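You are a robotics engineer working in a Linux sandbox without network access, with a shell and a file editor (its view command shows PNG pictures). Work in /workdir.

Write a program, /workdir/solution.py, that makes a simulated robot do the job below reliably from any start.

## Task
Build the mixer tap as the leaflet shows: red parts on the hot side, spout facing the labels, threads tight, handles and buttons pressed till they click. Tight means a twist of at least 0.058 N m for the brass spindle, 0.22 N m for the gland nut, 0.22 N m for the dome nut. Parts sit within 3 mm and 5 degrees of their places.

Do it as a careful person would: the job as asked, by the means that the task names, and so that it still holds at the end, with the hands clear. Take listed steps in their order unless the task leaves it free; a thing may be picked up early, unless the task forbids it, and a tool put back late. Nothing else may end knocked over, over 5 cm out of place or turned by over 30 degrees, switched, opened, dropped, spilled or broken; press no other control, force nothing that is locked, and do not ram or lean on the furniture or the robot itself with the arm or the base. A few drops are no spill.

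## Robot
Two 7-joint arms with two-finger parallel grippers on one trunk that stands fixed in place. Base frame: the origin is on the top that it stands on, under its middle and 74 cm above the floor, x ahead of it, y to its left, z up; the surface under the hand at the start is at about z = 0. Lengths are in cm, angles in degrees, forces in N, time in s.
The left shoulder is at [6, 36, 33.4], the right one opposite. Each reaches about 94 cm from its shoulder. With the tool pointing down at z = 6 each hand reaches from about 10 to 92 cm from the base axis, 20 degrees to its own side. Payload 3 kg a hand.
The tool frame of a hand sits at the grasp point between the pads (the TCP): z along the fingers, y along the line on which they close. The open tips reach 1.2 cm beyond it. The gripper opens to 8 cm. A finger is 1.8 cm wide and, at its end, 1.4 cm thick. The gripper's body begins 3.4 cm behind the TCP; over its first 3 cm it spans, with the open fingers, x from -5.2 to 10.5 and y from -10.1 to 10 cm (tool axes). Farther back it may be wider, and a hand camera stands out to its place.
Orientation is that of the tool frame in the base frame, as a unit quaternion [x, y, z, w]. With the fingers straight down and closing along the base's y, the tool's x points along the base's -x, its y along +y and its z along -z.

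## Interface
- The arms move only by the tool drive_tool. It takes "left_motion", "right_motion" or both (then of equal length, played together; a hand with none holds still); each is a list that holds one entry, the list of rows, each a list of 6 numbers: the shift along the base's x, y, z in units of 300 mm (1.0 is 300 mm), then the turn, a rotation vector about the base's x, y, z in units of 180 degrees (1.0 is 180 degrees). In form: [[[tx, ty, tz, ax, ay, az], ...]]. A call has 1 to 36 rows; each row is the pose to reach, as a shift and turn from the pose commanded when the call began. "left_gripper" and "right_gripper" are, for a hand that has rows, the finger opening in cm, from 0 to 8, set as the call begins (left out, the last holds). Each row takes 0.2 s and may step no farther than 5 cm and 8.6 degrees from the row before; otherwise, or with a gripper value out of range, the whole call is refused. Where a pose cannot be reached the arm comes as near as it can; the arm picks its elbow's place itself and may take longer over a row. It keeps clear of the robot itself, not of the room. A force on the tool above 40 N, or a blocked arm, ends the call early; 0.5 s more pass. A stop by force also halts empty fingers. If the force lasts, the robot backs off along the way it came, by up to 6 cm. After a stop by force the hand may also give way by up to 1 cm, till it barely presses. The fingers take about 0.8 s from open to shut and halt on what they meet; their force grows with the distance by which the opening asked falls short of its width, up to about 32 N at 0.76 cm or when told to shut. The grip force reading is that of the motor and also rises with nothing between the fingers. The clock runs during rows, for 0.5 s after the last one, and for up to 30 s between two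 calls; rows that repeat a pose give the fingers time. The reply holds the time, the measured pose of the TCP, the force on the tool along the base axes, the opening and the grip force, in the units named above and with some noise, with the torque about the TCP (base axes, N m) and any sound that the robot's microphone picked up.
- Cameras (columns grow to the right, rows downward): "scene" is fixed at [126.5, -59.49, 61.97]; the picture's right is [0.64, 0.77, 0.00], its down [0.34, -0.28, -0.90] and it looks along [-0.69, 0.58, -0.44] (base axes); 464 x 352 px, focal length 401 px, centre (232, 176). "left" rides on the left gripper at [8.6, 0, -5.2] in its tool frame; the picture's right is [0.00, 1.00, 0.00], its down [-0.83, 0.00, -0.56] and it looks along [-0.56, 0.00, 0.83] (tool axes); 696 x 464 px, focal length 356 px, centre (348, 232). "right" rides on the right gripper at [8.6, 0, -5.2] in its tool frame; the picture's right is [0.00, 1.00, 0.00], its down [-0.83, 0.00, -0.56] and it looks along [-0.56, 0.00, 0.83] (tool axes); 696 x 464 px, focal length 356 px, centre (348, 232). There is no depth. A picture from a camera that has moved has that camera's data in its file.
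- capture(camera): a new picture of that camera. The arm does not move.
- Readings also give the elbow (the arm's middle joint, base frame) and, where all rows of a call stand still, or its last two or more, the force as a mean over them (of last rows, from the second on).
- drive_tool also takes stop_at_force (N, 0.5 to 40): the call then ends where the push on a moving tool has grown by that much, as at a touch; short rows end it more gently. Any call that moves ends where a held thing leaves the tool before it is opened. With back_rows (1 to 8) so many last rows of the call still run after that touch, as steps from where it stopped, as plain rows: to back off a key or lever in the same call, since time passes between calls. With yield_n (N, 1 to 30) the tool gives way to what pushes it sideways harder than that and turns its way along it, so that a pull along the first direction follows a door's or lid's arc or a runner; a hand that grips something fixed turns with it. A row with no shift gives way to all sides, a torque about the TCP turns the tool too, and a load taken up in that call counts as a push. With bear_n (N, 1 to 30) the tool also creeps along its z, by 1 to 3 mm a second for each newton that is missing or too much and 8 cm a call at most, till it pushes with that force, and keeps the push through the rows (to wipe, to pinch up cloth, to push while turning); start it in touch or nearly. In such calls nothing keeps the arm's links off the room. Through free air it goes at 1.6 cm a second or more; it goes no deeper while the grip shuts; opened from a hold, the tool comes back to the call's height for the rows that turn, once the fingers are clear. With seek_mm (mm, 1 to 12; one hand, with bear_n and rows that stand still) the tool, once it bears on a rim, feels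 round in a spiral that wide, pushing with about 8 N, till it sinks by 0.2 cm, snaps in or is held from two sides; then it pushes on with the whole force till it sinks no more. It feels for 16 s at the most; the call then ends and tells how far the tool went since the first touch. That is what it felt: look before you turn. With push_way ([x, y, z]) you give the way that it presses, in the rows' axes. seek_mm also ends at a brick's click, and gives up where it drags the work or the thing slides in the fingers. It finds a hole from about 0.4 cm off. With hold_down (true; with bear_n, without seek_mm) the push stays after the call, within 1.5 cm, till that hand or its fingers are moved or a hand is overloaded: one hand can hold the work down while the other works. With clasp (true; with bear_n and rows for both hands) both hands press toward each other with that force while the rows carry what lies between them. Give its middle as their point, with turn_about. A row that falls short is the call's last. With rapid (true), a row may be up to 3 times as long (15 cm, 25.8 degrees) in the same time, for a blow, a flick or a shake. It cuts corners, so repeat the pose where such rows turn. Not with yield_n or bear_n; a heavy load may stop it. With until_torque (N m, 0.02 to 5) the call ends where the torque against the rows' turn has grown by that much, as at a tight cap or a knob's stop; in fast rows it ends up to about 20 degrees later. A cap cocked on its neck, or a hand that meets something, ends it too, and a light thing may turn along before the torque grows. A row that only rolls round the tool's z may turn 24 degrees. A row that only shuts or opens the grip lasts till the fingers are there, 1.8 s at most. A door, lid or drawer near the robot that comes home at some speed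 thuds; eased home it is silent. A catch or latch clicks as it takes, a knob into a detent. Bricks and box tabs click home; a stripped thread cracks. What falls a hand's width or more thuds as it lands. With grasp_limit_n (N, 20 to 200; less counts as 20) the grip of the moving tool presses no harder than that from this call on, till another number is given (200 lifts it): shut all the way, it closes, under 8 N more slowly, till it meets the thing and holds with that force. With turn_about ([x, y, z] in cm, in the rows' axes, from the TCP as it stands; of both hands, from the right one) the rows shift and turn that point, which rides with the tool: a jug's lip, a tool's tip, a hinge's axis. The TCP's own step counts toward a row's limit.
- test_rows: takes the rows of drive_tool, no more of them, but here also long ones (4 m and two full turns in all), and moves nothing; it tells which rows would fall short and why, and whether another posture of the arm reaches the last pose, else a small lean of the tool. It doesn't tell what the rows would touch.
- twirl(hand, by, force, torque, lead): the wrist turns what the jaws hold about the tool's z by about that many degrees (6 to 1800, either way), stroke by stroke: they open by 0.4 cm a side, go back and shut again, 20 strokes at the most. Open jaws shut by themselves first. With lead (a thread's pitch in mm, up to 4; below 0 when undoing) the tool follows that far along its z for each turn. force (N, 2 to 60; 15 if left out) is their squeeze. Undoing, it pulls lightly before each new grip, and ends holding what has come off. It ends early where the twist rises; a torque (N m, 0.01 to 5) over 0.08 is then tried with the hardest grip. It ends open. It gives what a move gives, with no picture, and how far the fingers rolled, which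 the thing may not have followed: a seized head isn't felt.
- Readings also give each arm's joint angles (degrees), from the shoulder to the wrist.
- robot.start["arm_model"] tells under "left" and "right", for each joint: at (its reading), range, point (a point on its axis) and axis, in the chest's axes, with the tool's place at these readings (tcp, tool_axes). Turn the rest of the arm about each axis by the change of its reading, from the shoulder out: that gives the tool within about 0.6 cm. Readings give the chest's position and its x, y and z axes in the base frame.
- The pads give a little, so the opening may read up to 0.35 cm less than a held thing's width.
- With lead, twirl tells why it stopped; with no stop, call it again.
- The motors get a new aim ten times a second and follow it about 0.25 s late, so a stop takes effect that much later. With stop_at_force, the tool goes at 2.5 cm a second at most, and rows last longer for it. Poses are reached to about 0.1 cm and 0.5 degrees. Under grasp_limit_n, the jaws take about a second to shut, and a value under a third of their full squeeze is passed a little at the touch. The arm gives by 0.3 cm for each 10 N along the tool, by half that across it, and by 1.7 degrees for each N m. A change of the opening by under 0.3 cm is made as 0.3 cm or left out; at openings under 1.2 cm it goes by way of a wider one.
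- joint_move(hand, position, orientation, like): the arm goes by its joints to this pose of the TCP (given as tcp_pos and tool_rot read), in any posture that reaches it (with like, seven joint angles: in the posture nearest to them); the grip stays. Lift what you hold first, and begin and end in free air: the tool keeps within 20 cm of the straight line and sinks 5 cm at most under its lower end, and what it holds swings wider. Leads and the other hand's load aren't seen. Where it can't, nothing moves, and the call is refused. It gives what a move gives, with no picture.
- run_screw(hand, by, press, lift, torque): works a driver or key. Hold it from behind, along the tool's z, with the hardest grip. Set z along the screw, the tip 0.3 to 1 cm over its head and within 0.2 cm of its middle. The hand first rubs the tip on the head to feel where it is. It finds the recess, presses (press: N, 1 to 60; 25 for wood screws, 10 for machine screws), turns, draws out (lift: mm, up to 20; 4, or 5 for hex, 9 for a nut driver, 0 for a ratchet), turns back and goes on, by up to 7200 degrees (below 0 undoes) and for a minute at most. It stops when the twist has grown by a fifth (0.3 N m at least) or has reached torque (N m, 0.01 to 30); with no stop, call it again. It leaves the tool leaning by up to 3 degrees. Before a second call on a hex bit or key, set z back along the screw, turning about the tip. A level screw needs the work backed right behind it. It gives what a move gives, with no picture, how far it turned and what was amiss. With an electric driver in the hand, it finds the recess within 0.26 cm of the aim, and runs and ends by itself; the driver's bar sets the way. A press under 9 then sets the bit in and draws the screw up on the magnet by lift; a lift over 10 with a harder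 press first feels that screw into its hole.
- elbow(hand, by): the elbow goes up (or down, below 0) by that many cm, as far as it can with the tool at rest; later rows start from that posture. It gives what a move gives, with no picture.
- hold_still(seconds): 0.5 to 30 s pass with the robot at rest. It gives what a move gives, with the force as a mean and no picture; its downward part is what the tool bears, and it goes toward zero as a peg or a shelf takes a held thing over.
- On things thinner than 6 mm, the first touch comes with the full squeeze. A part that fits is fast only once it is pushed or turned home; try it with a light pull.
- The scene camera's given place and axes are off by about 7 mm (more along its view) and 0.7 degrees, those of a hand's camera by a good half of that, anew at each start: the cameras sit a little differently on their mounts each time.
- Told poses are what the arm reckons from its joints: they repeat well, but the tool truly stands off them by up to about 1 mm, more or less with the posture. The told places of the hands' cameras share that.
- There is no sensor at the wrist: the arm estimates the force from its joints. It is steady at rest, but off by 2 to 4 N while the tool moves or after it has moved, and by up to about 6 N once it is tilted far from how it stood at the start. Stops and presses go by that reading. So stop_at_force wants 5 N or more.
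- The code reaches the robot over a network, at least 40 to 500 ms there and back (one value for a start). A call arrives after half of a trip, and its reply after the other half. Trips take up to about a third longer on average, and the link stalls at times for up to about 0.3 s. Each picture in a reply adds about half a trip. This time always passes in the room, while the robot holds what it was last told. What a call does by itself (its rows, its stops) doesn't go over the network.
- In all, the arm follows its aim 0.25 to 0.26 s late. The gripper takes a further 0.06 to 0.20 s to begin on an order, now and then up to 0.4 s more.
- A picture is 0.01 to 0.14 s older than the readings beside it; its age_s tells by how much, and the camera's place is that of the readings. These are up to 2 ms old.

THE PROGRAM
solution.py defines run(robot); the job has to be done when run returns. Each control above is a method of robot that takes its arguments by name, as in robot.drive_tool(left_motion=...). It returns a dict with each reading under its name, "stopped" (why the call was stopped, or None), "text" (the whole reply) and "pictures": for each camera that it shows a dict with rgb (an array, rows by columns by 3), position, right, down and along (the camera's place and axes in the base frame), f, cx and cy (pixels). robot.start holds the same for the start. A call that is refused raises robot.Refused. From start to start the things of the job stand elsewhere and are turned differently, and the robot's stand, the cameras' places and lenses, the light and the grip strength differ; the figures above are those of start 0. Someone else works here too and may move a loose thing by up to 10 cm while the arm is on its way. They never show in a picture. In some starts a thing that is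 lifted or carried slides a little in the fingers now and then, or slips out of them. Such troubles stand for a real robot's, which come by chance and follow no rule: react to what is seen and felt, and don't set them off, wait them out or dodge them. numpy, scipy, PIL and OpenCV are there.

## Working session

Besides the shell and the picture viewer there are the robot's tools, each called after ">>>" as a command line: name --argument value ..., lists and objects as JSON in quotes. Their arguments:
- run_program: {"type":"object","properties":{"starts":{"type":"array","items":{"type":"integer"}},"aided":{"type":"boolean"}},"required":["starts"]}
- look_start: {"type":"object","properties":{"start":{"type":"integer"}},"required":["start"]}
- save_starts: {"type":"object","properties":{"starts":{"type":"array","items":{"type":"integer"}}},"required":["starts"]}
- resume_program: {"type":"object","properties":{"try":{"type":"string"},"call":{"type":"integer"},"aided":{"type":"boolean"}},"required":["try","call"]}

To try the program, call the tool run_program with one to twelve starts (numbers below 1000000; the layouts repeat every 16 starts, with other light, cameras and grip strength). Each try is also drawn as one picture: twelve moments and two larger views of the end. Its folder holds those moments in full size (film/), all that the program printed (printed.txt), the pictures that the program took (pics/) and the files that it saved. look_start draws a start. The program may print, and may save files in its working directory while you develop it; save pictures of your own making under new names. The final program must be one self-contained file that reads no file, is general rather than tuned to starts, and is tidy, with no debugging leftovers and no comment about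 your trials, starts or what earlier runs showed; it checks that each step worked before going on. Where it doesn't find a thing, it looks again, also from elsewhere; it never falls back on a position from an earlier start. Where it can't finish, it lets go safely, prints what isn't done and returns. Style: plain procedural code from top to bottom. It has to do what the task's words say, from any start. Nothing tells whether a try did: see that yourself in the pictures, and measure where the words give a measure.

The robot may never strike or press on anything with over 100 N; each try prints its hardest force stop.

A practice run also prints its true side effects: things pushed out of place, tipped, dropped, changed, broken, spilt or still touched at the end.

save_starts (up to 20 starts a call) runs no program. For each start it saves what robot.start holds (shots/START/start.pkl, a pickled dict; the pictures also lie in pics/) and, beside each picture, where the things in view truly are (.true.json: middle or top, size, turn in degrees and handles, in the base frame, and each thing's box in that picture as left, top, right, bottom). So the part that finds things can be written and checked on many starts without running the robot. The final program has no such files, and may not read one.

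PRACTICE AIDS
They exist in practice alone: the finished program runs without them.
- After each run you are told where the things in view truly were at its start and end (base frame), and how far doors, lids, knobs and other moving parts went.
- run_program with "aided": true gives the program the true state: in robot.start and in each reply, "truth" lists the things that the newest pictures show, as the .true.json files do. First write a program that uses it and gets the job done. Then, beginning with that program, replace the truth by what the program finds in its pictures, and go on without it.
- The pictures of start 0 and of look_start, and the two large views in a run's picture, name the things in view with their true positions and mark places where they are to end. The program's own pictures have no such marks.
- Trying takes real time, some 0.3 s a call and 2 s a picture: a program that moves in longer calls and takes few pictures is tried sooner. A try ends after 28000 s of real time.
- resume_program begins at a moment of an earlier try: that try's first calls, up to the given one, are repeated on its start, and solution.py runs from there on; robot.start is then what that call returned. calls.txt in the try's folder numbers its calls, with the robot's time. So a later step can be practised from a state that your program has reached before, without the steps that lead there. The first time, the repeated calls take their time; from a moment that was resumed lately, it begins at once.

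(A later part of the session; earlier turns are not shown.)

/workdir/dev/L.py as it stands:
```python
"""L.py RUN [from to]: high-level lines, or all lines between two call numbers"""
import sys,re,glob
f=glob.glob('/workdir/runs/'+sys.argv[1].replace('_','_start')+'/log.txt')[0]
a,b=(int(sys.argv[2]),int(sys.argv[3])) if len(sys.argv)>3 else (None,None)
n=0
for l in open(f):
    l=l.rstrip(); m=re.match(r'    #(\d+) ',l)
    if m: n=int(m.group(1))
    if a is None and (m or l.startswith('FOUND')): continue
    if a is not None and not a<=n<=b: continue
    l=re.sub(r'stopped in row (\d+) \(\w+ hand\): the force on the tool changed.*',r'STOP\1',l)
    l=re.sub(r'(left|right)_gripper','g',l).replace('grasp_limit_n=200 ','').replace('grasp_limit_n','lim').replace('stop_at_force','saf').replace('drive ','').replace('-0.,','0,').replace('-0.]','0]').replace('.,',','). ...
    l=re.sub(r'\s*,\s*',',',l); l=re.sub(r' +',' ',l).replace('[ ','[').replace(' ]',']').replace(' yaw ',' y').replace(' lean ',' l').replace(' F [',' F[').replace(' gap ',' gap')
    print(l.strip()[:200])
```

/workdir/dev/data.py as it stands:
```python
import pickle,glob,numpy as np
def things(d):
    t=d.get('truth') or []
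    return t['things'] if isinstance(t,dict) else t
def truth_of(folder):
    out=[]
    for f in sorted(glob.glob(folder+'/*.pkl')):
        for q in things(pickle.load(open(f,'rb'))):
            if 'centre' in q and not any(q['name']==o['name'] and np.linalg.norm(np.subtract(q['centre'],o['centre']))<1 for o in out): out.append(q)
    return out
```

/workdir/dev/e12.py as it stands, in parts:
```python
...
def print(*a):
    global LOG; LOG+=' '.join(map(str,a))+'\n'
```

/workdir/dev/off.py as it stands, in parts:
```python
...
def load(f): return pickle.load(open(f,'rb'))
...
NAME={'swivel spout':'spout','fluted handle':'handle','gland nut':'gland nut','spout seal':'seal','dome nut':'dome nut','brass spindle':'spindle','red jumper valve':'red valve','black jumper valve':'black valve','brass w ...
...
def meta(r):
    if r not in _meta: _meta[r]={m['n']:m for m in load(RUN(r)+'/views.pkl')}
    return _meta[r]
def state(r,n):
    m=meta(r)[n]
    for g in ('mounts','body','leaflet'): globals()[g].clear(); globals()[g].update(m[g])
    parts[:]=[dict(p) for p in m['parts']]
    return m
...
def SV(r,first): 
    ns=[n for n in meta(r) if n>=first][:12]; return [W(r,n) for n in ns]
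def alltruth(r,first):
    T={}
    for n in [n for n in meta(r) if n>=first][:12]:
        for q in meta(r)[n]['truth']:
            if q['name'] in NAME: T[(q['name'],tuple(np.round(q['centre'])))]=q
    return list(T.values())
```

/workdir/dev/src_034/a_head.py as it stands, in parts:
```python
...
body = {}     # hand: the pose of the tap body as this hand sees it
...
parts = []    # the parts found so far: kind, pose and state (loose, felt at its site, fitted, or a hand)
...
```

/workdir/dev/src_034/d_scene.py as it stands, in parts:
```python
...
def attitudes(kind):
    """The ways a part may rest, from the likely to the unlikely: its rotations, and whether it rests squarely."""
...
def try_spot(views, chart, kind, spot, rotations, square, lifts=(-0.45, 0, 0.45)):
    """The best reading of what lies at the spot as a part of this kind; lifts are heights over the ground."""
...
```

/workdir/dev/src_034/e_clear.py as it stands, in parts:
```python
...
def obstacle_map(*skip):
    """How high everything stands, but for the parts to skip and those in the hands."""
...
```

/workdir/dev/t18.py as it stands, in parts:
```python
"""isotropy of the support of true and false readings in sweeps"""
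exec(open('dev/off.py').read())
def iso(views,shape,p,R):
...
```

```bash
cd /workdir; python dev/L.py 034_97 515 560 | cut -c1-200; grep -h "SPOUT" runs/034_start*/log.txt | head -0; for s in 98 102 103 110 111; do echo == $s; awk '/IN dome nut/{f=1} f' runs/034_start$s/log.txt | grep -E "twirl|SPOUT" | head -22| sed -E 's/ +/ /g; s/yaw.*gap [0-9.]+//' | cut -c1-230; done
```

```text
#515 t1406 l saf=6 [52.89,-8.62,12.16] y-73 l0 F[-1,1,0] gap3.00 E-15
#516 t1408 l saf=6 [52.94,-8.46,10.4] y-73 l0 F[0,2,0] gap2.98 E-15 STOP7
#517 t1408 l saf=6 [52.92,-8.47,10.4] y-73 l0 F[0,1,0] gap3.00 E-15 STOP2
#518 t1411 l lim=20 g=0.0 [53.01,-8.59,10.75] y-73 l1 F[0,-1,6] gap0.00 E-15
#519 t1412 l saf=12 [53.06,-8.59,10.79] y-73 l1 F[0,0,1] gap0.00 E-15 STOP1
#520 t1413 l g=1.2 [52.92,-8.57,10.68] y-73 l0 F[0,0,-1] gap1.20 E-15
#521 t1414 l [52.89,-8.58,13.7] y-73 l0 F[-1,0,-2] gap1.20 E-15
#522 t1418 l g=8.0 [55.52,-5.7,21.13] y-180 l0 F[-1,0,-1] gap7.95 E-9
#524 t1421 l g=8.0 [51.81,-1.98,21.15] y-90 l0 F[-1,0,-2] gap7.95 E-14
SPOUT #525 -72.89 [([52.3,-7.2,8.3],17.0)]
#526 t1423 l g=3.0 [52.88,-8.53,15.15] y-73 l0 F[-1,0,0] gap2.95 E-15
#527 t1425 l saf=6 [52.82,-8.6,12.17] y-73 l0 F[0,-1,-1] gap2.95 E-15
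#528 t1427 l saf=6 [52.9,-8.54,10.41] y-73 l0 F[0,0,1] gap2.95 E-15 STOP7
#529 t1428 l saf=6 [52.89,-8.55,10.4] y-73 l0 F[-1,0,1] gap2.95 E-15 STOP2
#530 t1430 l lim=20 g=0.0 [52.91,-8.64,10.73] y-73 l0 F[-1,0,7] gap0.00 E-15
#531 t1431 l saf=12 [52.88,-8.65,10.76] y-73 l0 F[-2,0,3] gap0.00 E-15 STOP1
#532 t1432 l g=1.2 [52.84,-8.56,10.7] y-73 l1 F[-2,0,0] gap1.20 E-15
#533 t1433 l [52.79,-8.52,13.65] y-73 l0 F[-1,-1,-1] gap1.20 E-15
#534 t1437 l g=8.0 [55.59,-5.69,21.1] y-180 l0 F[-1,-1,-2] gap7.99 E-10
#536 t1440 l g=8.0 [51.87,-1.99,21.11] y-90 l0 F[0,0,-1] gap7.99 E-14
SPOUT #537 -72.11 [([52.4,-7.1,8.3],18.0)]
#538 t1442 l g=3.0 [52.96,-8.5,15.18] y-72 l0 F[0,0,0] gap2.98 E-15
#539 t1444 l saf=6 [52.99,-8.5,12.21] y-72 l0 F[-1,0,0] gap2.98 E-15
#540 t1446 l saf=6 [53.06,-8.44,10.4] y-72 l0 F[-1,0,0] gap2.98 E-16 STOP7
#541 t1447 l saf=6 [53.05,-8.47,10.39] y-72 l0 F[-1,0,0] gap3.00 E-16 STOP2
#542 t1449 l lim=20 g=0.0 [53.05,-8.62,10.81] y-72 l0 F[-1,0,-1] gap0.00 E-15 stopped in row 1 (left hand): the held thing left the tool; the commanded pose is now the measured one
#543 t1450 l saf=12 [53.07,-8.64,10.8] y-72 l0 F[-1,0,1] gap0.00 E-15 STOP1
#544 t1451 l g=1.2 [53.05,-8.6,10.76] y-72 l0 F[-1,0,-1] gap1.20 E-15
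#545 t1452 l [53.03,-8.61,13.75] y-72 l0 F[-1,-1,-1] gap1.20 E-15
#546 t1456 l g=8.0 [55.68,-5.65,21.11] y180 l0 F[-1,-1,-2] gap7.99 E-10
#548 t1460 l g=8.0 [51.95,-1.96,21.16] y-90 l0 F[-1,0,0] gap7.99 E-14
SPOUT #549 -71.47 [([52.5,-7.1,8.3],19.0)]
#550 t1462 l g=3.0 [53.03,-8.53,15.17] y-71 l0 F[0,0,-1] gap3.01 E-15
#551 t1464 l saf=6 [53.09,-8.53,12.22] y-71 l0 F[-1,0,-1] gap3.01 E-16
#552 t1466 l saf=6 [53.07,-8.52,10.39] y-71 l0 F[0,0,0] gap3.01 E-16 STOP7
#553 t1467 l saf=6 [53.07,-8.51,10.39] y-71 l0 F[0,0,0] gap3.01 E-16 STOP2
#554 t1469 l lim=20 g=0.0 [53.13,-8.56,10.76] y-71 l1 F[-1,0,6] gap0.00 E-16
#555 t1470 l saf=12 [53.08,-8.52,10.78] y-71 l0 F[-1,0,2] gap0.00 E-16 STOP1
#556 t1471 l g=1.2 [53.07,-8.53,10.67] y-71 l0 F[-2,-1,-1] gap1.20 E-16
#557 t1472 l [53.11,-8.44,13.73] y-72 l0 F[-1,0,-1] gap1.20 E-16
#558 t1476 l g=8.0 [55.78,-5.65,21.11] y180 l0 F[-1,0,-2] gap7.99 E-10
#560 t1479 l g=8.0 [52.02,-1.94,21.14] y-89 l0 F[-1,-1,-1] gap7.99 E-15
SPOUT #561 -71.92 [([52.4,-7.1,8.3],18.0)]
== 98
 #451 t1204 twirl l force=30 by=400 torque=0.26 lead=1.5 [50.39,-5.98,11.91]  E12 fingers rolled: 400.0 | strokes: 3
 #452 t1233 twirl l force=30 by=400 torque=0.26 lead=1.5 [50.39,-5.95,11.71]  E14 fingers rolled: 400.0 | strokes: 3
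 #453 t1272 twirl l force=30 by=400 torque=0.26 lead=1.5 [50.41,-5.96,11.55]  E7 fingers rolled: 400.0 | strokes: 4
 #454 t1302 twirl l force=30 by=400 torque=0.26 lead=1.5 [50.38,-6.01,11.33]  E9 fingers rolled: 400.0 | strokes: 4
 #455 t1331 twirl l force=30 by=400 torque=0.26 lead=1.5 [50.43,-5.99,11.17]  E11 fingers rolled: 400.0 | strokes: 4
 #456 t1344 twirl l force=30 by=400 torque=0.26 lead=1.5 [50.44,-6.01,11.13]  E12 fingers rolled: 21.0 | strokes: 2 | stopped: the twist at the wrist rose to the torque asked for
 #457 t1356 twirl l force=30 by=60 torque=0.32 [50.46,-6.02,11.12]  E12 fingers rolled: 0.0 | strokes: 2 | stopped: the twist at the wrist rose to the torque asked for
SPOUT #468 -1.57 [([56.8, -6.1, 8.4], 89.0)]
SPOUT #588 -1.46 [([56.9, -6.1, 8.4], 89.0)]
== 102
 #406 t1181 twirl l force=30 by=400 torque=0.26 lead=1.5 [50.46,-6.01,11.96]  E14 head pan, tilt: [-4.5, 52.3] | fingers rolled: 400.0 | strokes: 3
 #407 t1210 twirl l force=30 by=400 torque=0.26 lead=1.5 [50.44,-5.95,11.76]  E15 head pan, tilt: [-4.5, 52.3] | fingers rolled: 400.0 | strokes: 3
 #408 t1250 twirl l force=30 by=400 torque=0.26 lead=1.5 [50.42,-5.97,11.67]  E7 head pan, tilt: [-4.5, 52.3] | fingers rolled: 400.0 | strokes: 4
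 #409 t1280 twirl l force=30 by=400 torque=0.26 lead=1.5 [50.49,-5.98,11.53]  E9 head pan, tilt: [-4.5, 52.3] | fingers rolled: 400.0 | strokes: 4
 #410 t1311 twirl l force=30 by=400 torque=0.26 lead=1.5 [50.4 ,-5.96,11.42]  E11 head pan, tilt: [-4.5, 52.3] | fingers rolled: 400.0 | strokes: 4
 #411 t1324 twirl l force=30 by=400 torque=0.26 lead=1.5 [50.4 ,-5.95,11.4 ]  E13 head pan, tilt: [-4.5, 52.3] | fingers rolled: 21.0 | strokes: 2 | stopped: the twist at the wrist rose to the torque asked for
 #412 t1337 twirl l force=30 by=60 torque=0.32 [50.4 ,-5.95,11.38]  E13 head pan, tilt: [-4.5, 52.3] | fingers rolled: 1.0 | strokes: 2 | stopped: the twist at the wrist rose to the torque asked for
SPOUT #423 0.89 [([56.8, -5.9, 8.4], 90.0)]
SPOUT #562 0.33 [([56.9, -5.9, 8.4], 90.0)]
== 103
 #465 t1236 twirl l force=30 by=400 torque=0.26 lead=1.5 [50.52,-6. ,12. ]  E14 fingers rolled: 400.0 | strokes: 3
 #466 t1265 twirl l force=30 by=400 torque=0.26 lead=1.5 [50.45,-5.99,11.87]  E15 fingers rolled: 400.0 | strokes: 3
 #467 t1304 twirl l force=30 by=400 torque=0.26 lead=1.5 [50.46,-5.91,11.67]  E8 fingers rolled: 400.0 | strokes: 4
 #468 t1333 twirl l force=30 by=400 torque=0.26 lead=1.5 [50.46,-6.01,11.54]  E9 fingers rolled: 400.0 | strokes: 4
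 #469 t1363 twirl l force=30 by=400 torque=0.26 lead=1.5 [50.44,-5.93,11.44]  E12 fingers rolled: 400.0 | strokes: 4
 #470 t1376 twirl l force=30 by=400 torque=0.26 lead=1.5 [50.43,-5.92,11.42]  E13 fingers rolled: 21.0 | strokes: 2 | stopped: the twist at the wrist rose to the torque asked for
 #471 t1388 twirl l force=30 by=60 torque=0.32 [50.43,-5.94,11.4 ]  E13 fingers rolled: 1.0 | strokes: 2 | stopped: the twist at the wrist rose to the torque asked for
SPOUT #482 0.59 [([56.8, -5.9, 8.4], 90.0)]
SPOUT #603 0.24 [([56.9, -5.9, 8.4], 91.0)]
== 110
 #406 t1124 twirl l force=30 by=400 torque=0.26 lead=1.5 [50.39,-5.97,11.93]  E14 fingers rolled: 400.0 | strokes: 3
 #407 t1153 twirl l force=30 by=400 torque=0.26 lead=1.5 [50.42,-5.97,11.78]  E15 fingers rolled: 400.0 | strokes: 3
 #408 t1192 twirl l force=30 by=400 torque=0.26 lead=1.5 [50.44,-5.96,11.64]  E7 fingers rolled: 400.0 | strokes: 4
 #409 t1221 twirl l force=30 by=400 torque=0.26 lead=1.5 [50.36,-6.02,11.52]  E9 fingers rolled: 400.0 | strokes: 4
 #410 t1251 twirl l force=30 by=400 torque=0.26 lead=1.5 [50.38,-5.98,11.35]  E11 fingers rolled: 400.0 | strokes: 4
 #411 t1263 twirl l force=30 by=400 torque=0.26 lead=1.5 [50.42,-5.99,11.34]  E12 fingers rolled: 21.0 | strokes: 2 | stopped: the twist at the wrist rose to the torque asked for
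 #412 t1276 twirl l force=30 by=60 torque=0.32 [50.41,-5.97,11.34]  E13 fingers rolled: 17.0 | strokes: 2 | stopped: the twist at the wrist rose to the torque asked for
SPOUT #423 1.43 [([56.8, -5.7, 8.4], 92.0)]
SPOUT #544 1.60 [([56.9, -5.7, 8.4], 92.0)]
== 111
 #463 t1232 twirl l force=30 by=400 torque=0.26 lead=1.5 [50.44,-5.97,11.95]  E14 fingers rolled: 400.0 | strokes: 3
 #464 t1261 twirl l force=30 by=400 torque=0.26 lead=1.5 [50.43,-5.98,11.82]  E15 fingers rolled: 400.0 | strokes: 3
 #465 t1301 twirl l force=30 by=400 torque=0.26 lead=1.5 [50.46,-5.92,11.61]  E7 fingers rolled: 400.0 | strokes: 4
 #466 t1332 twirl l force=30 by=400 torque=0.26 lead=1.5 [50.45,-5.95,11.43]  E9 fingers rolled: 400.0 | strokes: 4
 #467 t1362 twirl l force=30 by=400 torque=0.26 lead=1.5 [50.43,-5.95,11.36]  E11 fingers rolled: 400.0 | strokes: 4
 #468 t1376 twirl l force=30 by=400 torque=0.26 lead=1.5 [50.43,-5.93,11.32]  E13 fingers rolled: 11.0 | strokes: 2 | stopped: the twist at the wrist rose to the torque asked for
 #469 t1389 twirl l force=30 by=60 torque=0.32 [50.42,-5.93,11.29]  E13 fingers rolled: 1.0 | strokes: 2 | stopped: the twist at the wrist rose to the torque asked for
SPOUT #480 0.26 [([56.9, -5.9, 8.4], 90.0)]
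SPOUT #631 0.31 [([56.9, -5.9, 8.4], 90.0)]
```

```bash
cd /workdir; time python dev/t15.py "034_105:1:seal"; grep -E "FOUND|SCORES|TROUBLE" runs/034_start105/log.txt | cut -c1-200 | head -40
```

```text
034_105:1:seal [ 67.  -40.    2.2] 0 spot 8 of 24 d 0.6
   tier 0 sc 0.74 e 0.64 col 0.99 tilt 0 [0.16 0.04 0.  ]
   tier 1 sc 0.47 e 0.67 col 0.98 tilt 10 [ 0.21  0.05 -0.13]
   tier 2 sc 0.43 e 0.44 col 0.90 tilt 51 [0.   0.02 0.42]
FOUND handle [41.08, 30.7, 0.9] tilt 0 hd 31 sc 0.99
FOUND gland nut [40.65, -33.54, 0.74] tilt 0 hd -11 sc 0.98
FOUND gland nut [69.34, 4.51, 0.9] tilt 0 hd 131 sc 0.95
FOUND dome nut [67.19, -39.93, 0.9] tilt 0 hd -107 sc 1.23
FOUND spindle [49.39, -44.69, 1.99] tilt 96 hd 125 sc 0.88
FOUND spindle [43.35, 23.12, 1.99] tilt 96 hd -49 sc 0.86
FOUND washer [66.98, 21.64, 2.1] tilt 0 hd -69 sc 1.07 
FOUND washer [67.16, -33.42, 2.1] tilt 0 hd -177 sc 0.80 
FOUND packing [59.47, 28.11, 1.9] tilt 0 hd 35 sc 1.04 
FOUND packing [59.65, -39.96, 1.9] tilt 0 hd 168 sc 1.01 
FOUND red valve [52.92, 12.31, 0.9] tilt 0 hd 41 sc 1.05
FOUND black valve [60.43, -34.36, 0.9] tilt 0 hd -160 sc 1.06 
FOUND red button [58.42, 8.53, 0.9] tilt 0 hd 107 sc 1.17
FOUND blue button [55.99, -35.24, 0.9] tilt 0 hd -170 sc 0.95 
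FOUND spout [74.1, -16.56, -0.04] tilt 3 hd 135 sc 0.74
SCORES han0.99 gla0.98 gla0.95 dom1.23 spi0.88 spi0.86 was1.07 was0.80 pac1.04 pac1.01 red1.05 bla1.06 red1.17 blu0.95 spo0.74 MISSING ['seal', 'handle'] cpu 191
FOUND handle [41.08, 30.7, 0.9] tilt 0 hd 31 sc 0.99
FOUND dome nut [67.19, -39.93, 0.9] tilt 0 hd -107 sc 1.23
FOUND red button [58.42, 8.53, 0.9] tilt 0 hd 107 sc 1.17
FOUND blue button [55.99, -35.24, 0.9] tilt 0 hd -170 sc 0.95
FOUND spout [74.1, -16.56, -0.04] tilt 3 hd 135 sc 0.74
FOUND handle [48.26, -29.92, 0.9] tilt 0 hd -146 sc 0.69
SCORES han0.99 dom1.23 red1.17 blu0.95 spo0.74 han0.69 MISSING ['seal'] cpu 234
FOUND handle [41.08, 30.7, 0.9] tilt 0 hd 31 sc 0.99
FOUND dome nut [67.19, -39.93, 0.9] tilt 0 hd -107 sc 1.23
FOUND red button [58.42, 8.53, 0.9] tilt 0 hd 107 sc 1.17
FOUND blue button [55.99, -35.24, 0.9] tilt 0 hd -170 sc 0.95
FOUND spout [74.1, -16.56, -0.04] tilt 3 hd 135 sc 0.74
FOUND handle [48.13, -29.9, 0.9] tilt 0 hd 7 sc 0.62
SCORES han0.99 dom1.23 red1.17 blu0.95 spo0.74 han0.62 MISSING ['seal'] cpu 263
FOUND handle [41.08, 30.7, 0.9] tilt 0 hd 31 sc 0.99
FOUND dome nut [67.19, -39.93, 0.9] tilt 0 hd -107 sc 1.23
FOUND red button [58.42, 8.53, 0.9] tilt 0 hd 107 sc 1.17
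FOUND blue button [55.99, -35.24, 0.9] tilt 0 hd -170 sc 0.95 
FOUND spout [74.1, -16.56, -0.04] tilt 3 hd 135 sc 0.74
FOUND handle [48.14, -29.98, 0.9] tilt 0 hd 1 sc 0.63
SCORES han0.99 dom1.23 red1.17 blu0.95 spo0.74 han0.63 MISSING ['seal'] cpu 293
FOUND handle [41.08, 30.7, 0.9] tilt 0 hd 31 sc 0.99
FOUND dome nut [67.19, -39.93, 0.9] tilt 0 hd -107 sc 1.23
FOUND red button [58.42, 8.53, 0.9] tilt 0 hd 107 sc 1.17
real	0m4.362s
user	0m3.679s
sys	0m0.434s
```

```bash
cd /workdir; python dev/L.py 034_108 462 492 | cut -c1-260
```

```text
#462 t1434 r g=1.6 [50.49,-16.24,16.5] y-0 l0 F[0,0,1] gap1.56 E-1
#463 t1436 r saf=6 [50.55,-16.21,14.58] y-0 l0 F[0,1,1] gap1.56 E-1 STOP7
#464 t1438 r saf=6 [50.52,-16.18,14.58] y-0 l0 F[1,1,-1] gap1.56 E-1 STOP2
FEEL handle right 0.06
#465 t1440 r bear_n=30 [50.58,-16.18,14.49] y-0 l0 F[-6,-5,29] gap1.59 E-1 heard: snap
#466 t1442 r [50.47,-16.17,15.71] y-0 l0 F[1,2,0] gap1.56 E-1
#467 t1443 r [50.46,-16.18,16.58] y-0 l0 F[0,2,1] gap1.56 E-1
#468 t1444 r g=1.6 [50.57,-16.26,16.59] y-0 l0 F[-1,2,1] gap1.56 E-1
#469 t1444 r g=1.6 [50.57,-16.26,16.59] y-0 l0 F[-1,2,1] gap1.56 E-1
#470 t1447 r saf=6 [50.51,-16.2,14.46] y-0 l0 F[1,0,1] gap1.56 E-1 STOP7
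#471 t1448 r saf=6 [50.51,-16.2,14.46] y-0 l0 F[0,-1,0] gap1.56 E-1 STOP2
FEEL handle right -0.06
#472 t1449 r [50.48,-16.19,16.46] y-0 l0 F[2,1,-2] gap1.56 E-1
DONE handle hot t1449 #472 cpu 67
#473 t1452 r [46.01,-47.13,30.01] y-0 l0 F[2,2,0] gap1.56 E-1
#474 t1455 l g=8.0 [38.68,32.58,10.98] y-87 l0 F[0,0,-2] gap7.98 E-0
#476 t1459 l g=8.0 [37.87,31.69,11.01] y3 l0 F[1,-1,-2] gap7.98 E-1
LOCATE #477 True handle [39.54,31.08,0.56] tilt 32 hd 150 sc 0.75 T-m [-0.07,0.17,0.19] tilt 30
#478 t1464 l g=5.8 [37.14,32.52,5.06] y-15 l32 F[0,0,-1] gap5.80 E-1
#479 t1466 l saf=6 [38.51,31.74,2.49] y-15 l32 F[-1,-1,-2] gap5.80 E-2
#480 t1468 l g=0.0 [38.48,31.7,2.52] y-15 l32 F[0,-1,-2] gap4.85 E-2
#481 t1470 l saf=10 [38.45,31.73,4.93] y-15 l32 F[0,1,-2] gap4.85 E-1
PICK left shift cost 7 gap4.85 [-0.02,-0.,2.31] [0,0,-1]
#482 t1473 l [47.51,24.09,5.29] y0 l0 F[0,-1,-3] gap4.85 E4
#483 t1476 l saf=6 [47.5,24.13,3.11] y0 l0 F[0,-1,-2] gap4.85 E4 STOP10
#484 t1477 l saf=6 [47.49,24.08,3.11] y0 l0 F[0,0,0] gap4.85 E4
#485 t1479 l g=6.05 [47.53,23.93,3.02] y0 l0 F[1,-2,-3] gap6.05 E4
#486 t1480 l [47.35,23.95,6.93] y0 l1 F[1,-1,-1] gap6.05 E3
SETDOWN #486 [47.35,23.95,6.93]
#487 t1482 l g=8.0 [47.32,24.11,7.28] y-7 l1 F[2,-1,-2] gap7.96 E3 left hand out of reach,approached as far as the arm can: row 2 (row 2: joint 5,6 at its end (1 is at the shoulder); short by 0.6
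!! TROUBLE fit_part the left hand did not get to its place
#488 t1483 l g=8.0 [47.33,24.12,7.28] y-7 l1 F[2,-1,-2] gap7.96 E3
#489 t1484 l [47.23,24.12,7.94] y-7 l1 F[0,-2,-3] gap7.96 E3 left hand out of reach,approached as far as the arm can: row 2 (row 2: joint 5,6 at its end (1 is at the shoulder); short by 0.9
#490 t1485 l g=8.0 [47.13,24.39,8.53] y-27 l2 F[1,-1,-2] gap7.96 E3 left hand out of reach,approached as far as the arm can: row 3 (row 3: joint 5,6 at its end (1 is at the shoulder); short by 0.4
!! TROUBLE fit_part the left hand did not get to its place
#491 t1486 l g=8.0 [47.14,24.37,8.54] y-26 l2 F[1,-1,-2] gap7.96 E3
#492 t1487 l [46.95,24.38,9.38] y-26 l2 F[1,-2,-1] gap7.96 E3 left hand out of reach,approached as far as the arm can: row 2 (row 2: joint 5,6 at its end (1 is at the shoulder); short by 1.2
```

```bash
cd /workdir; python - <<'E'
import pickle,glob
s=pickle.load(open(sorted(glob.glob('shots/*/start.pkl'))[0],'rb'))
for j in s['arm_model']['left']['joints'] if 'joints' in s['arm_model']['left'] else s['arm_model']['left'].items(): print(j)
E
grep -E "#(487|489|49[0-9]|50[0-9]|51[0-9]) " runs/034_start108/log.txt | sed -E 's/ +/ /g' | cut -c1-330 | head -14; grep -n "#47[4-9]\|#48[0-7]" runs/034_start108/calls.txt | cut -c1-200 | head -3; sed -n '474,490p' runs/034_start108/calls.txt | cut -c1-200; grep -c "joint 5" runs/*/log.txt | grep -v ":0"
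```

```text
('at', [18.44, 12.2, 4.42, 109.21, -1.11, 58.63, 23.33])
('range', [[-164.0, 164.0], [-99.0, 99.0], [-164.0, 164.0], [6.0, 174.0], [-164.0, 164.0], [-33.0, 179.0], [-209.0, 119.0]])
('point', [[6.0, 36.0, 0.0], [6.0, 36.0, 0.0], [12.34, 33.89, 30.89], [19.76, 30.74, 29.15], [53.88, 16.2, 16.2], [53.88, 16.2, 16.2], [61.96, 12.72, 5.5]])
('axis', [[0.0, 0.0, -1.0], [0.3162, 0.9487, 0.0], [-0.2005, 0.0669, -0.9774], [0.3868, 0.922, -0.0163], [-0.784, 0.3381, 0.5206], [0.3961, 0.9182, 0.0002], [0.0, -0.0002, 1.0]])
('slides', [False, False, False, False, False, False, False])
('tcp', [61.96, 12.72, -4.5])
('tool_axes', [[-1.0, 0.0, 0.0], [0.0, 1.0, 0.0002], [0.0, 0.0002, -1.0]])
 #487 t1482 drive l left_gripper=8.0 [47.32,24.11, 7.28] yaw -7 lean 1 F [ 2.,-1.,-2.] gap 7.96 E3 left hand out of reach, approached as far as the arm can: row 2 (row 2: joint 5, 6 at its end (1 is at the shoulder); short by 0.6
 #489 t1484 drive l [47.23,24.12, 7.94] yaw -7 lean 1 F [ 0.,-2.,-3.] gap 7.96 E3 left hand out of reach, approached as far as the arm can: row 2 (row 2: joint 5, 6 at its end (1 is at the shoulder); short by 0.9
 #490 t1485 drive l left_gripper=8.0 [47.13,24.39, 8.53] yaw -27 lean 2 F [ 1.,-1.,-2.] gap 7.96 E3 left hand out of reach, approached as far as the arm can: row 3 (row 3: joint 5, 6 at its end (1 is at the shoulder); short by 0.4
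 #491 t1486 drive l grasp_limit_n=200 left_gripper=8.0 [47.14,24.37, 8.54] yaw -26 lean 2 F [ 1.,-1.,-2.] gap 7.96 E3 
 #492 t1487 drive l [46.95,24.38, 9.38] yaw -26 lean 2 F [ 1.,-2.,-1.] gap 7.96 E3 left hand out of reach, approached as far as the arm can: row 2 (row 2: joint 5, 6 at its end (1 is at the shoulder); short by 1.2
 #493 t1489 drive l left_gripper=8.0 [46.96,24.61, 9.78] yaw -42 lean 3 F [ 0.,-1.,-2.] gap 7.96 E3 left hand out of reach, approached as far as the arm can: row 3 (row 3: joint 5, 6 at its end (1 is at the shoulder); short by 0.5
 #494 t1490 drive l grasp_limit_n=200 left_gripper=8.0 [46.96,24.6 , 9.77] yaw -42 lean 3 F [ 0.,-1.,-2.] gap 7.96 E3 
 #495 t1491 drive l [46.79,24.68,10.46] yaw -42 lean 3 F [ 0.,-1.,-2.] gap 7.96 E3 left hand out of reach, approached as far as the arm can: row 2 (row 2: joint 5, 6 at its end (1 is at the shoulder); short by 0.9
 #496 t1492 drive l left_gripper=8.0 [46.8 ,24.72,10.5 ] yaw -53 lean 3 F [-0.,-1.,-1.] gap 7.96 E3 left hand out of reach, approached as far as the arm can: row 2 (row 2: joint 5, 6 at its end (1 is at the shoulder); short by 0.3
 #497 t1493 drive l grasp_limit_n=200 left_gripper=8.0 [46.82,24.72,10.46] yaw -52 lean 3 F [-0.,-1.,-1.] gap 7.96 E3 
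 #498 t1494 drive l [46.62,24.83,11.33] yaw -52 lean 4 F [-0.,-1.,-2.] gap 7.96 E3 left hand out of reach, approached as far as the arm can: row 2 (row 2: joint 5, 6 at its end (1 is at the shoulder); short by 1.2
 #499 t1496 drive l left_gripper=8.0 [46.66,24.89,11.18] yaw -60 lean 4 F [ 0.,-2.,-1.] gap 7.96 E3 left hand out of reach, approached as far as the arm can: row 2 (row 2: joint 5, 6, 7 at its end (1 is at the shoulder); short by 
 #500 t1497 drive l grasp_limit_n=200 left_gripper=8.0 [46.66,24.9 ,11.17] yaw -60 lean 4 F [ 0.,-2.,-1.] gap 7.96 E3 
 #501 t1498 drive l [46.52,24.9 ,12.04] yaw -60 lean 4 F [ 1.,-1.,-2.] gap 7.96 E3 left hand out of reach, approached as far as the arm can: row 2 (row 2: joint 5, 6, 7 at its end (1 is at the shoulder); short by 
474 1454.8 s drive_tool
475 1455.1 s capture
476 1459.2 s drive_tool
477 1459.5 s capture
478 1463.6 s drive_tool
479 1466.0 s drive_tool
480 1467.6 s drive_tool
481 1469.8 s drive_tool
482 1473.2 s drive_tool
483 1476.2 s drive_tool
484 1477.2 s drive_tool
485 1479.1 s drive_tool
486 1480.3 s drive_tool
487 1481.6 s drive_tool
488 1482.6 s drive_tool
489 1483.7 s drive_tool
490 1485.2 s drive_tool
runs/034_start108/log.txt:16
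```

```bash
cd /workdir; cat > dev/t40.py <<'E'
exec(open('dev/off.py').read())
for r in sys.argv[1:]:
  try:
    S=SV(r,1); T=alltruth(r,1); state(r,[k for k in meta(r) if meta(r)[k]["parts"]][0]); parts.clear(); chart=obstacle_map(); out=[]
    for name in ('seal','dome nut','gland nut','handle'):
        for q in [q for q in T if NAME[q['name']]==name]:
            c=np.array(q['centre']); p=try_spot(S,chart,'seal',c,*attitudes('seal')[0])
            out.append('%s %.2f z%.1f'%(name[:4],p['score'],p['p'][2]) + (' at %s'%np.round((c-body['right'][0])[:2],1) if name=='seal' else ''))
    print(r,' | '.join(out),flush=True)
  except Exception as e: print(r,'err',repr(e)[:60])
E
R=$(ls -d runs/03[0-4]_start* runs/02[4-9]_start* | while read d; do [ -f $d/views.pkl ] && basename $d | sed 's/_start/_/'; done); echo $R | wc -w; echo $R | tr ' ' '\n' | tail -36 | xargs -P2 -n18 timeout 100 python dev/t40.py
```

```text
29
026_64 seal 1.02 z1.9 at [ 16.5 -34. ] | dome 0.46 z0.9 | glan 0.52 z2.0 | glan 0.46 z1.9 | hand 0.30 z1.9 | hand 0.32 z1.0
030_90 seal 0.89 z1.9 at [ 16.6 -34. ] | dome 0.52 z1.9 | glan 0.55 z2.0 | glan 0.42 z1.9 | hand 0.23 z1.9 | hand 0.29 z1.1
026_65 seal 1.00 z1.9 at [ 16.5 -34. ] | dome 0.55 z1.9 | glan 0.53 z1.9 | glan 0.50 z1.9 | hand 0.34 z1.9 | hand 0.29 z1.1
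030_91 seal 1.03 z1.9 at [ 16.6 -34. ] | dome 0.44 z1.9 | glan 0.52 z2.0 | glan 0.55 z2.0 | hand 0.28 z1.9 | hand 0.25 z0.9
026_66 seal 0.98 z1.9 at [ 16.5 -34. ] | dome 0.50 z0.9 | glan 0.54 z2.0 | glan 0.54 z2.0 | hand 0.31 z0.9 | hand 0.29 z2.0
030_93 seal 0.99 z1.9 at [ 16.5 -34.1] | dome 0.51 z1.9 | glan 0.53 z2.0 | glan 0.58 z1.9 | hand 0.23 z0.9 | hand 0.33 z1.0
034_102 seal 0.97 z1.9 at [ 16.5 -34.1] | dome 0.35 z1.0 | glan 0.57 z2.0 | glan 0.52 z2.0 | hand 0.28 z1.9 | hand 0.23 z0.9
026_67 seal 0.92 z1.9 at [ 16.5 -34. ] | dome 0.38 z1.1 | glan 0.52 z1.9 | glan 0.50 z1.9 | hand 0.27 z2.0 | hand 0.27 z2.0
026_70 seal 0.99 z1.9 at [ 16.5 -34. ] | dome 0.33 z1.1 | glan 0.54 z2.0 | glan 0.48 z2.0 | hand 0.34 z1.9 | hand 0.31 z2.0
034_103 seal 0.93 z1.9 at [ 16.5 -34. ] | dome 0.44 z1.9 | glan 0.52 z2.0 | glan 0.51 z2.0 | hand 0.28 z1.9 | hand 0.25 z1.9
034_105 seal 0.78 z2.0 at [ 16.5 -34.1] | dome 0.46 z1.1 | glan 0.49 z1.9 | glan 0.45 z1.9 | hand 0.21 z1.9 | hand 0.25 z1.9
026_73 seal 0.95 z1.9 at [ 16.6 -34. ] | dome 0.38 z1.1 | glan 0.51 z2.0 | glan 0.38 z2.0 | hand 0.25 z2.0 | hand 0.27 z1.9
026_75 seal 1.02 z1.9 at [ 16.5 -34. ] | dome 0.49 z0.9 | glan 0.52 z2.0 | glan 0.50 z1.9 | hand 0.29 z2.0 | hand 0.34 z0.9
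034_108 seal 0.97 z1.9 at [ 16.5 -33.9] | dome 0.37 z1.1 | glan 0.46 z2.0 | glan 0.45 z2.0 | hand 0.28 z1.9 | hand 0.20 z1.9
026_76 seal 0.96 z1.9 at [ 16.5 -34. ] | dome 0.37 z1.1 | glan 0.47 z2.0 | glan 0.50 z2.0 | hand 0.26 z1.9 | hand 0.27 z1.1
034_110 seal 0.94 z1.9 at [ 16.5 -34. ] | dome 0.48 z1.9 | glan 0.51 z1.9 | glan 0.50 z2.0 | hand 0.28 z2.0 | hand 0.37 z1.0
026_77 seal 1.01 z1.9 at [ 16.5 -34. ] | dome 0.47 z1.9 | glan 0.52 z2.0 | glan 0.62 z2.0 | hand 0.24 z2.0 | hand 0.31 z-0.0
034_111 seal 0.99 z1.9 at [ 16.5 -34. ] | dome 0.38 z1.9 | glan 0.53 z2.0 | glan 0.48 z1.9 | hand 0.28 z0.9 | hand 0.25 z1.9
026_78 seal 1.00 z2.0 at [ 16.5 -34.1] | dome 0.42 z1.9 | glan 0.50 z2.0 | glan 0.52 z1.9 | hand 0.28 z1.9 | hand 0.33 z1.0
034_97 seal 1.03 z1.9 at [ 16.6 -34.1] | dome 0.50 z0.9 | glan 0.49 z1.9 | glan 0.49 z2.0 | hand 0.30 z0.9 | hand 0.26 z1.1
026_79 seal 1.02 z1.9 at [ 16.5 -34. ] | dome 0.41 z1.9 | glan 0.55 z1.9 | glan 0.43 z1.9 | hand 0.31 z0.9 | hand 0.30 z2.0
034_98 seal 0.97 z1.9 at [ 16.5 -34.1] | dome 0.39 z1.9 | glan 0.53 z1.9 | glan 0.52 z1.9 | hand 0.30 z0.9 | hand 0.26 z1.9
030_80 seal 1.00 z1.9 at [ 16.5 -34. ] | dome 0.47 z1.9 | glan 0.55 z2.0 | glan 0.51 z1.9 | hand 0.35 z2.0 | hand 0.32 z1.1
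030_82 seal 0.97 z1.9 at [ 16.5 -34. ] | dome 0.49 z1.9 | glan 0.53 z2.0 | glan 0.51 z2.0 | hand 0.28 z0.9 | hand 0.28 z2.0
030_83 seal 0.98 z1.9 at [ 16.5 -34. ] | dome 0.36 z1.0 | glan 0.51 z2.0 | glan 0.38 z2.0 | hand 0.29 z1.9 | hand 0.30 z0.9
030_84 seal 1.01 z1.9 at [ 16.5 -34. ] | dome 0.40 z1.0 | glan 0.53 z2.0 | glan 0.48 z2.0 | hand 0.32 z1.9 | hand 0.34 z2.0
030_85 seal 0.95 z1.9 at [ 16.5 -34. ] | dome 0.40 z0.9 | glan 0.50 z2.0 | glan 0.47 z1.9 | hand 0.24 z1.9 | hand 0.30 z1.9
030_87 seal 0.97 z1.9 at [ 16.5 -34. ] | dome 0.62 z2.0 | glan 0.53 z2.0 | glan 0.40 z2.0 | hand 0.32 z1.9 | hand 0.29 z1.9
030_88 seal 1.00 z1.9 at [ 16.5 -34. ] | dome 0.48 z1.9 | glan 0.57 z1.9 | glan 0.53 z2.0 | hand 0.24 z2.0 | hand 0.28 z1.1
```

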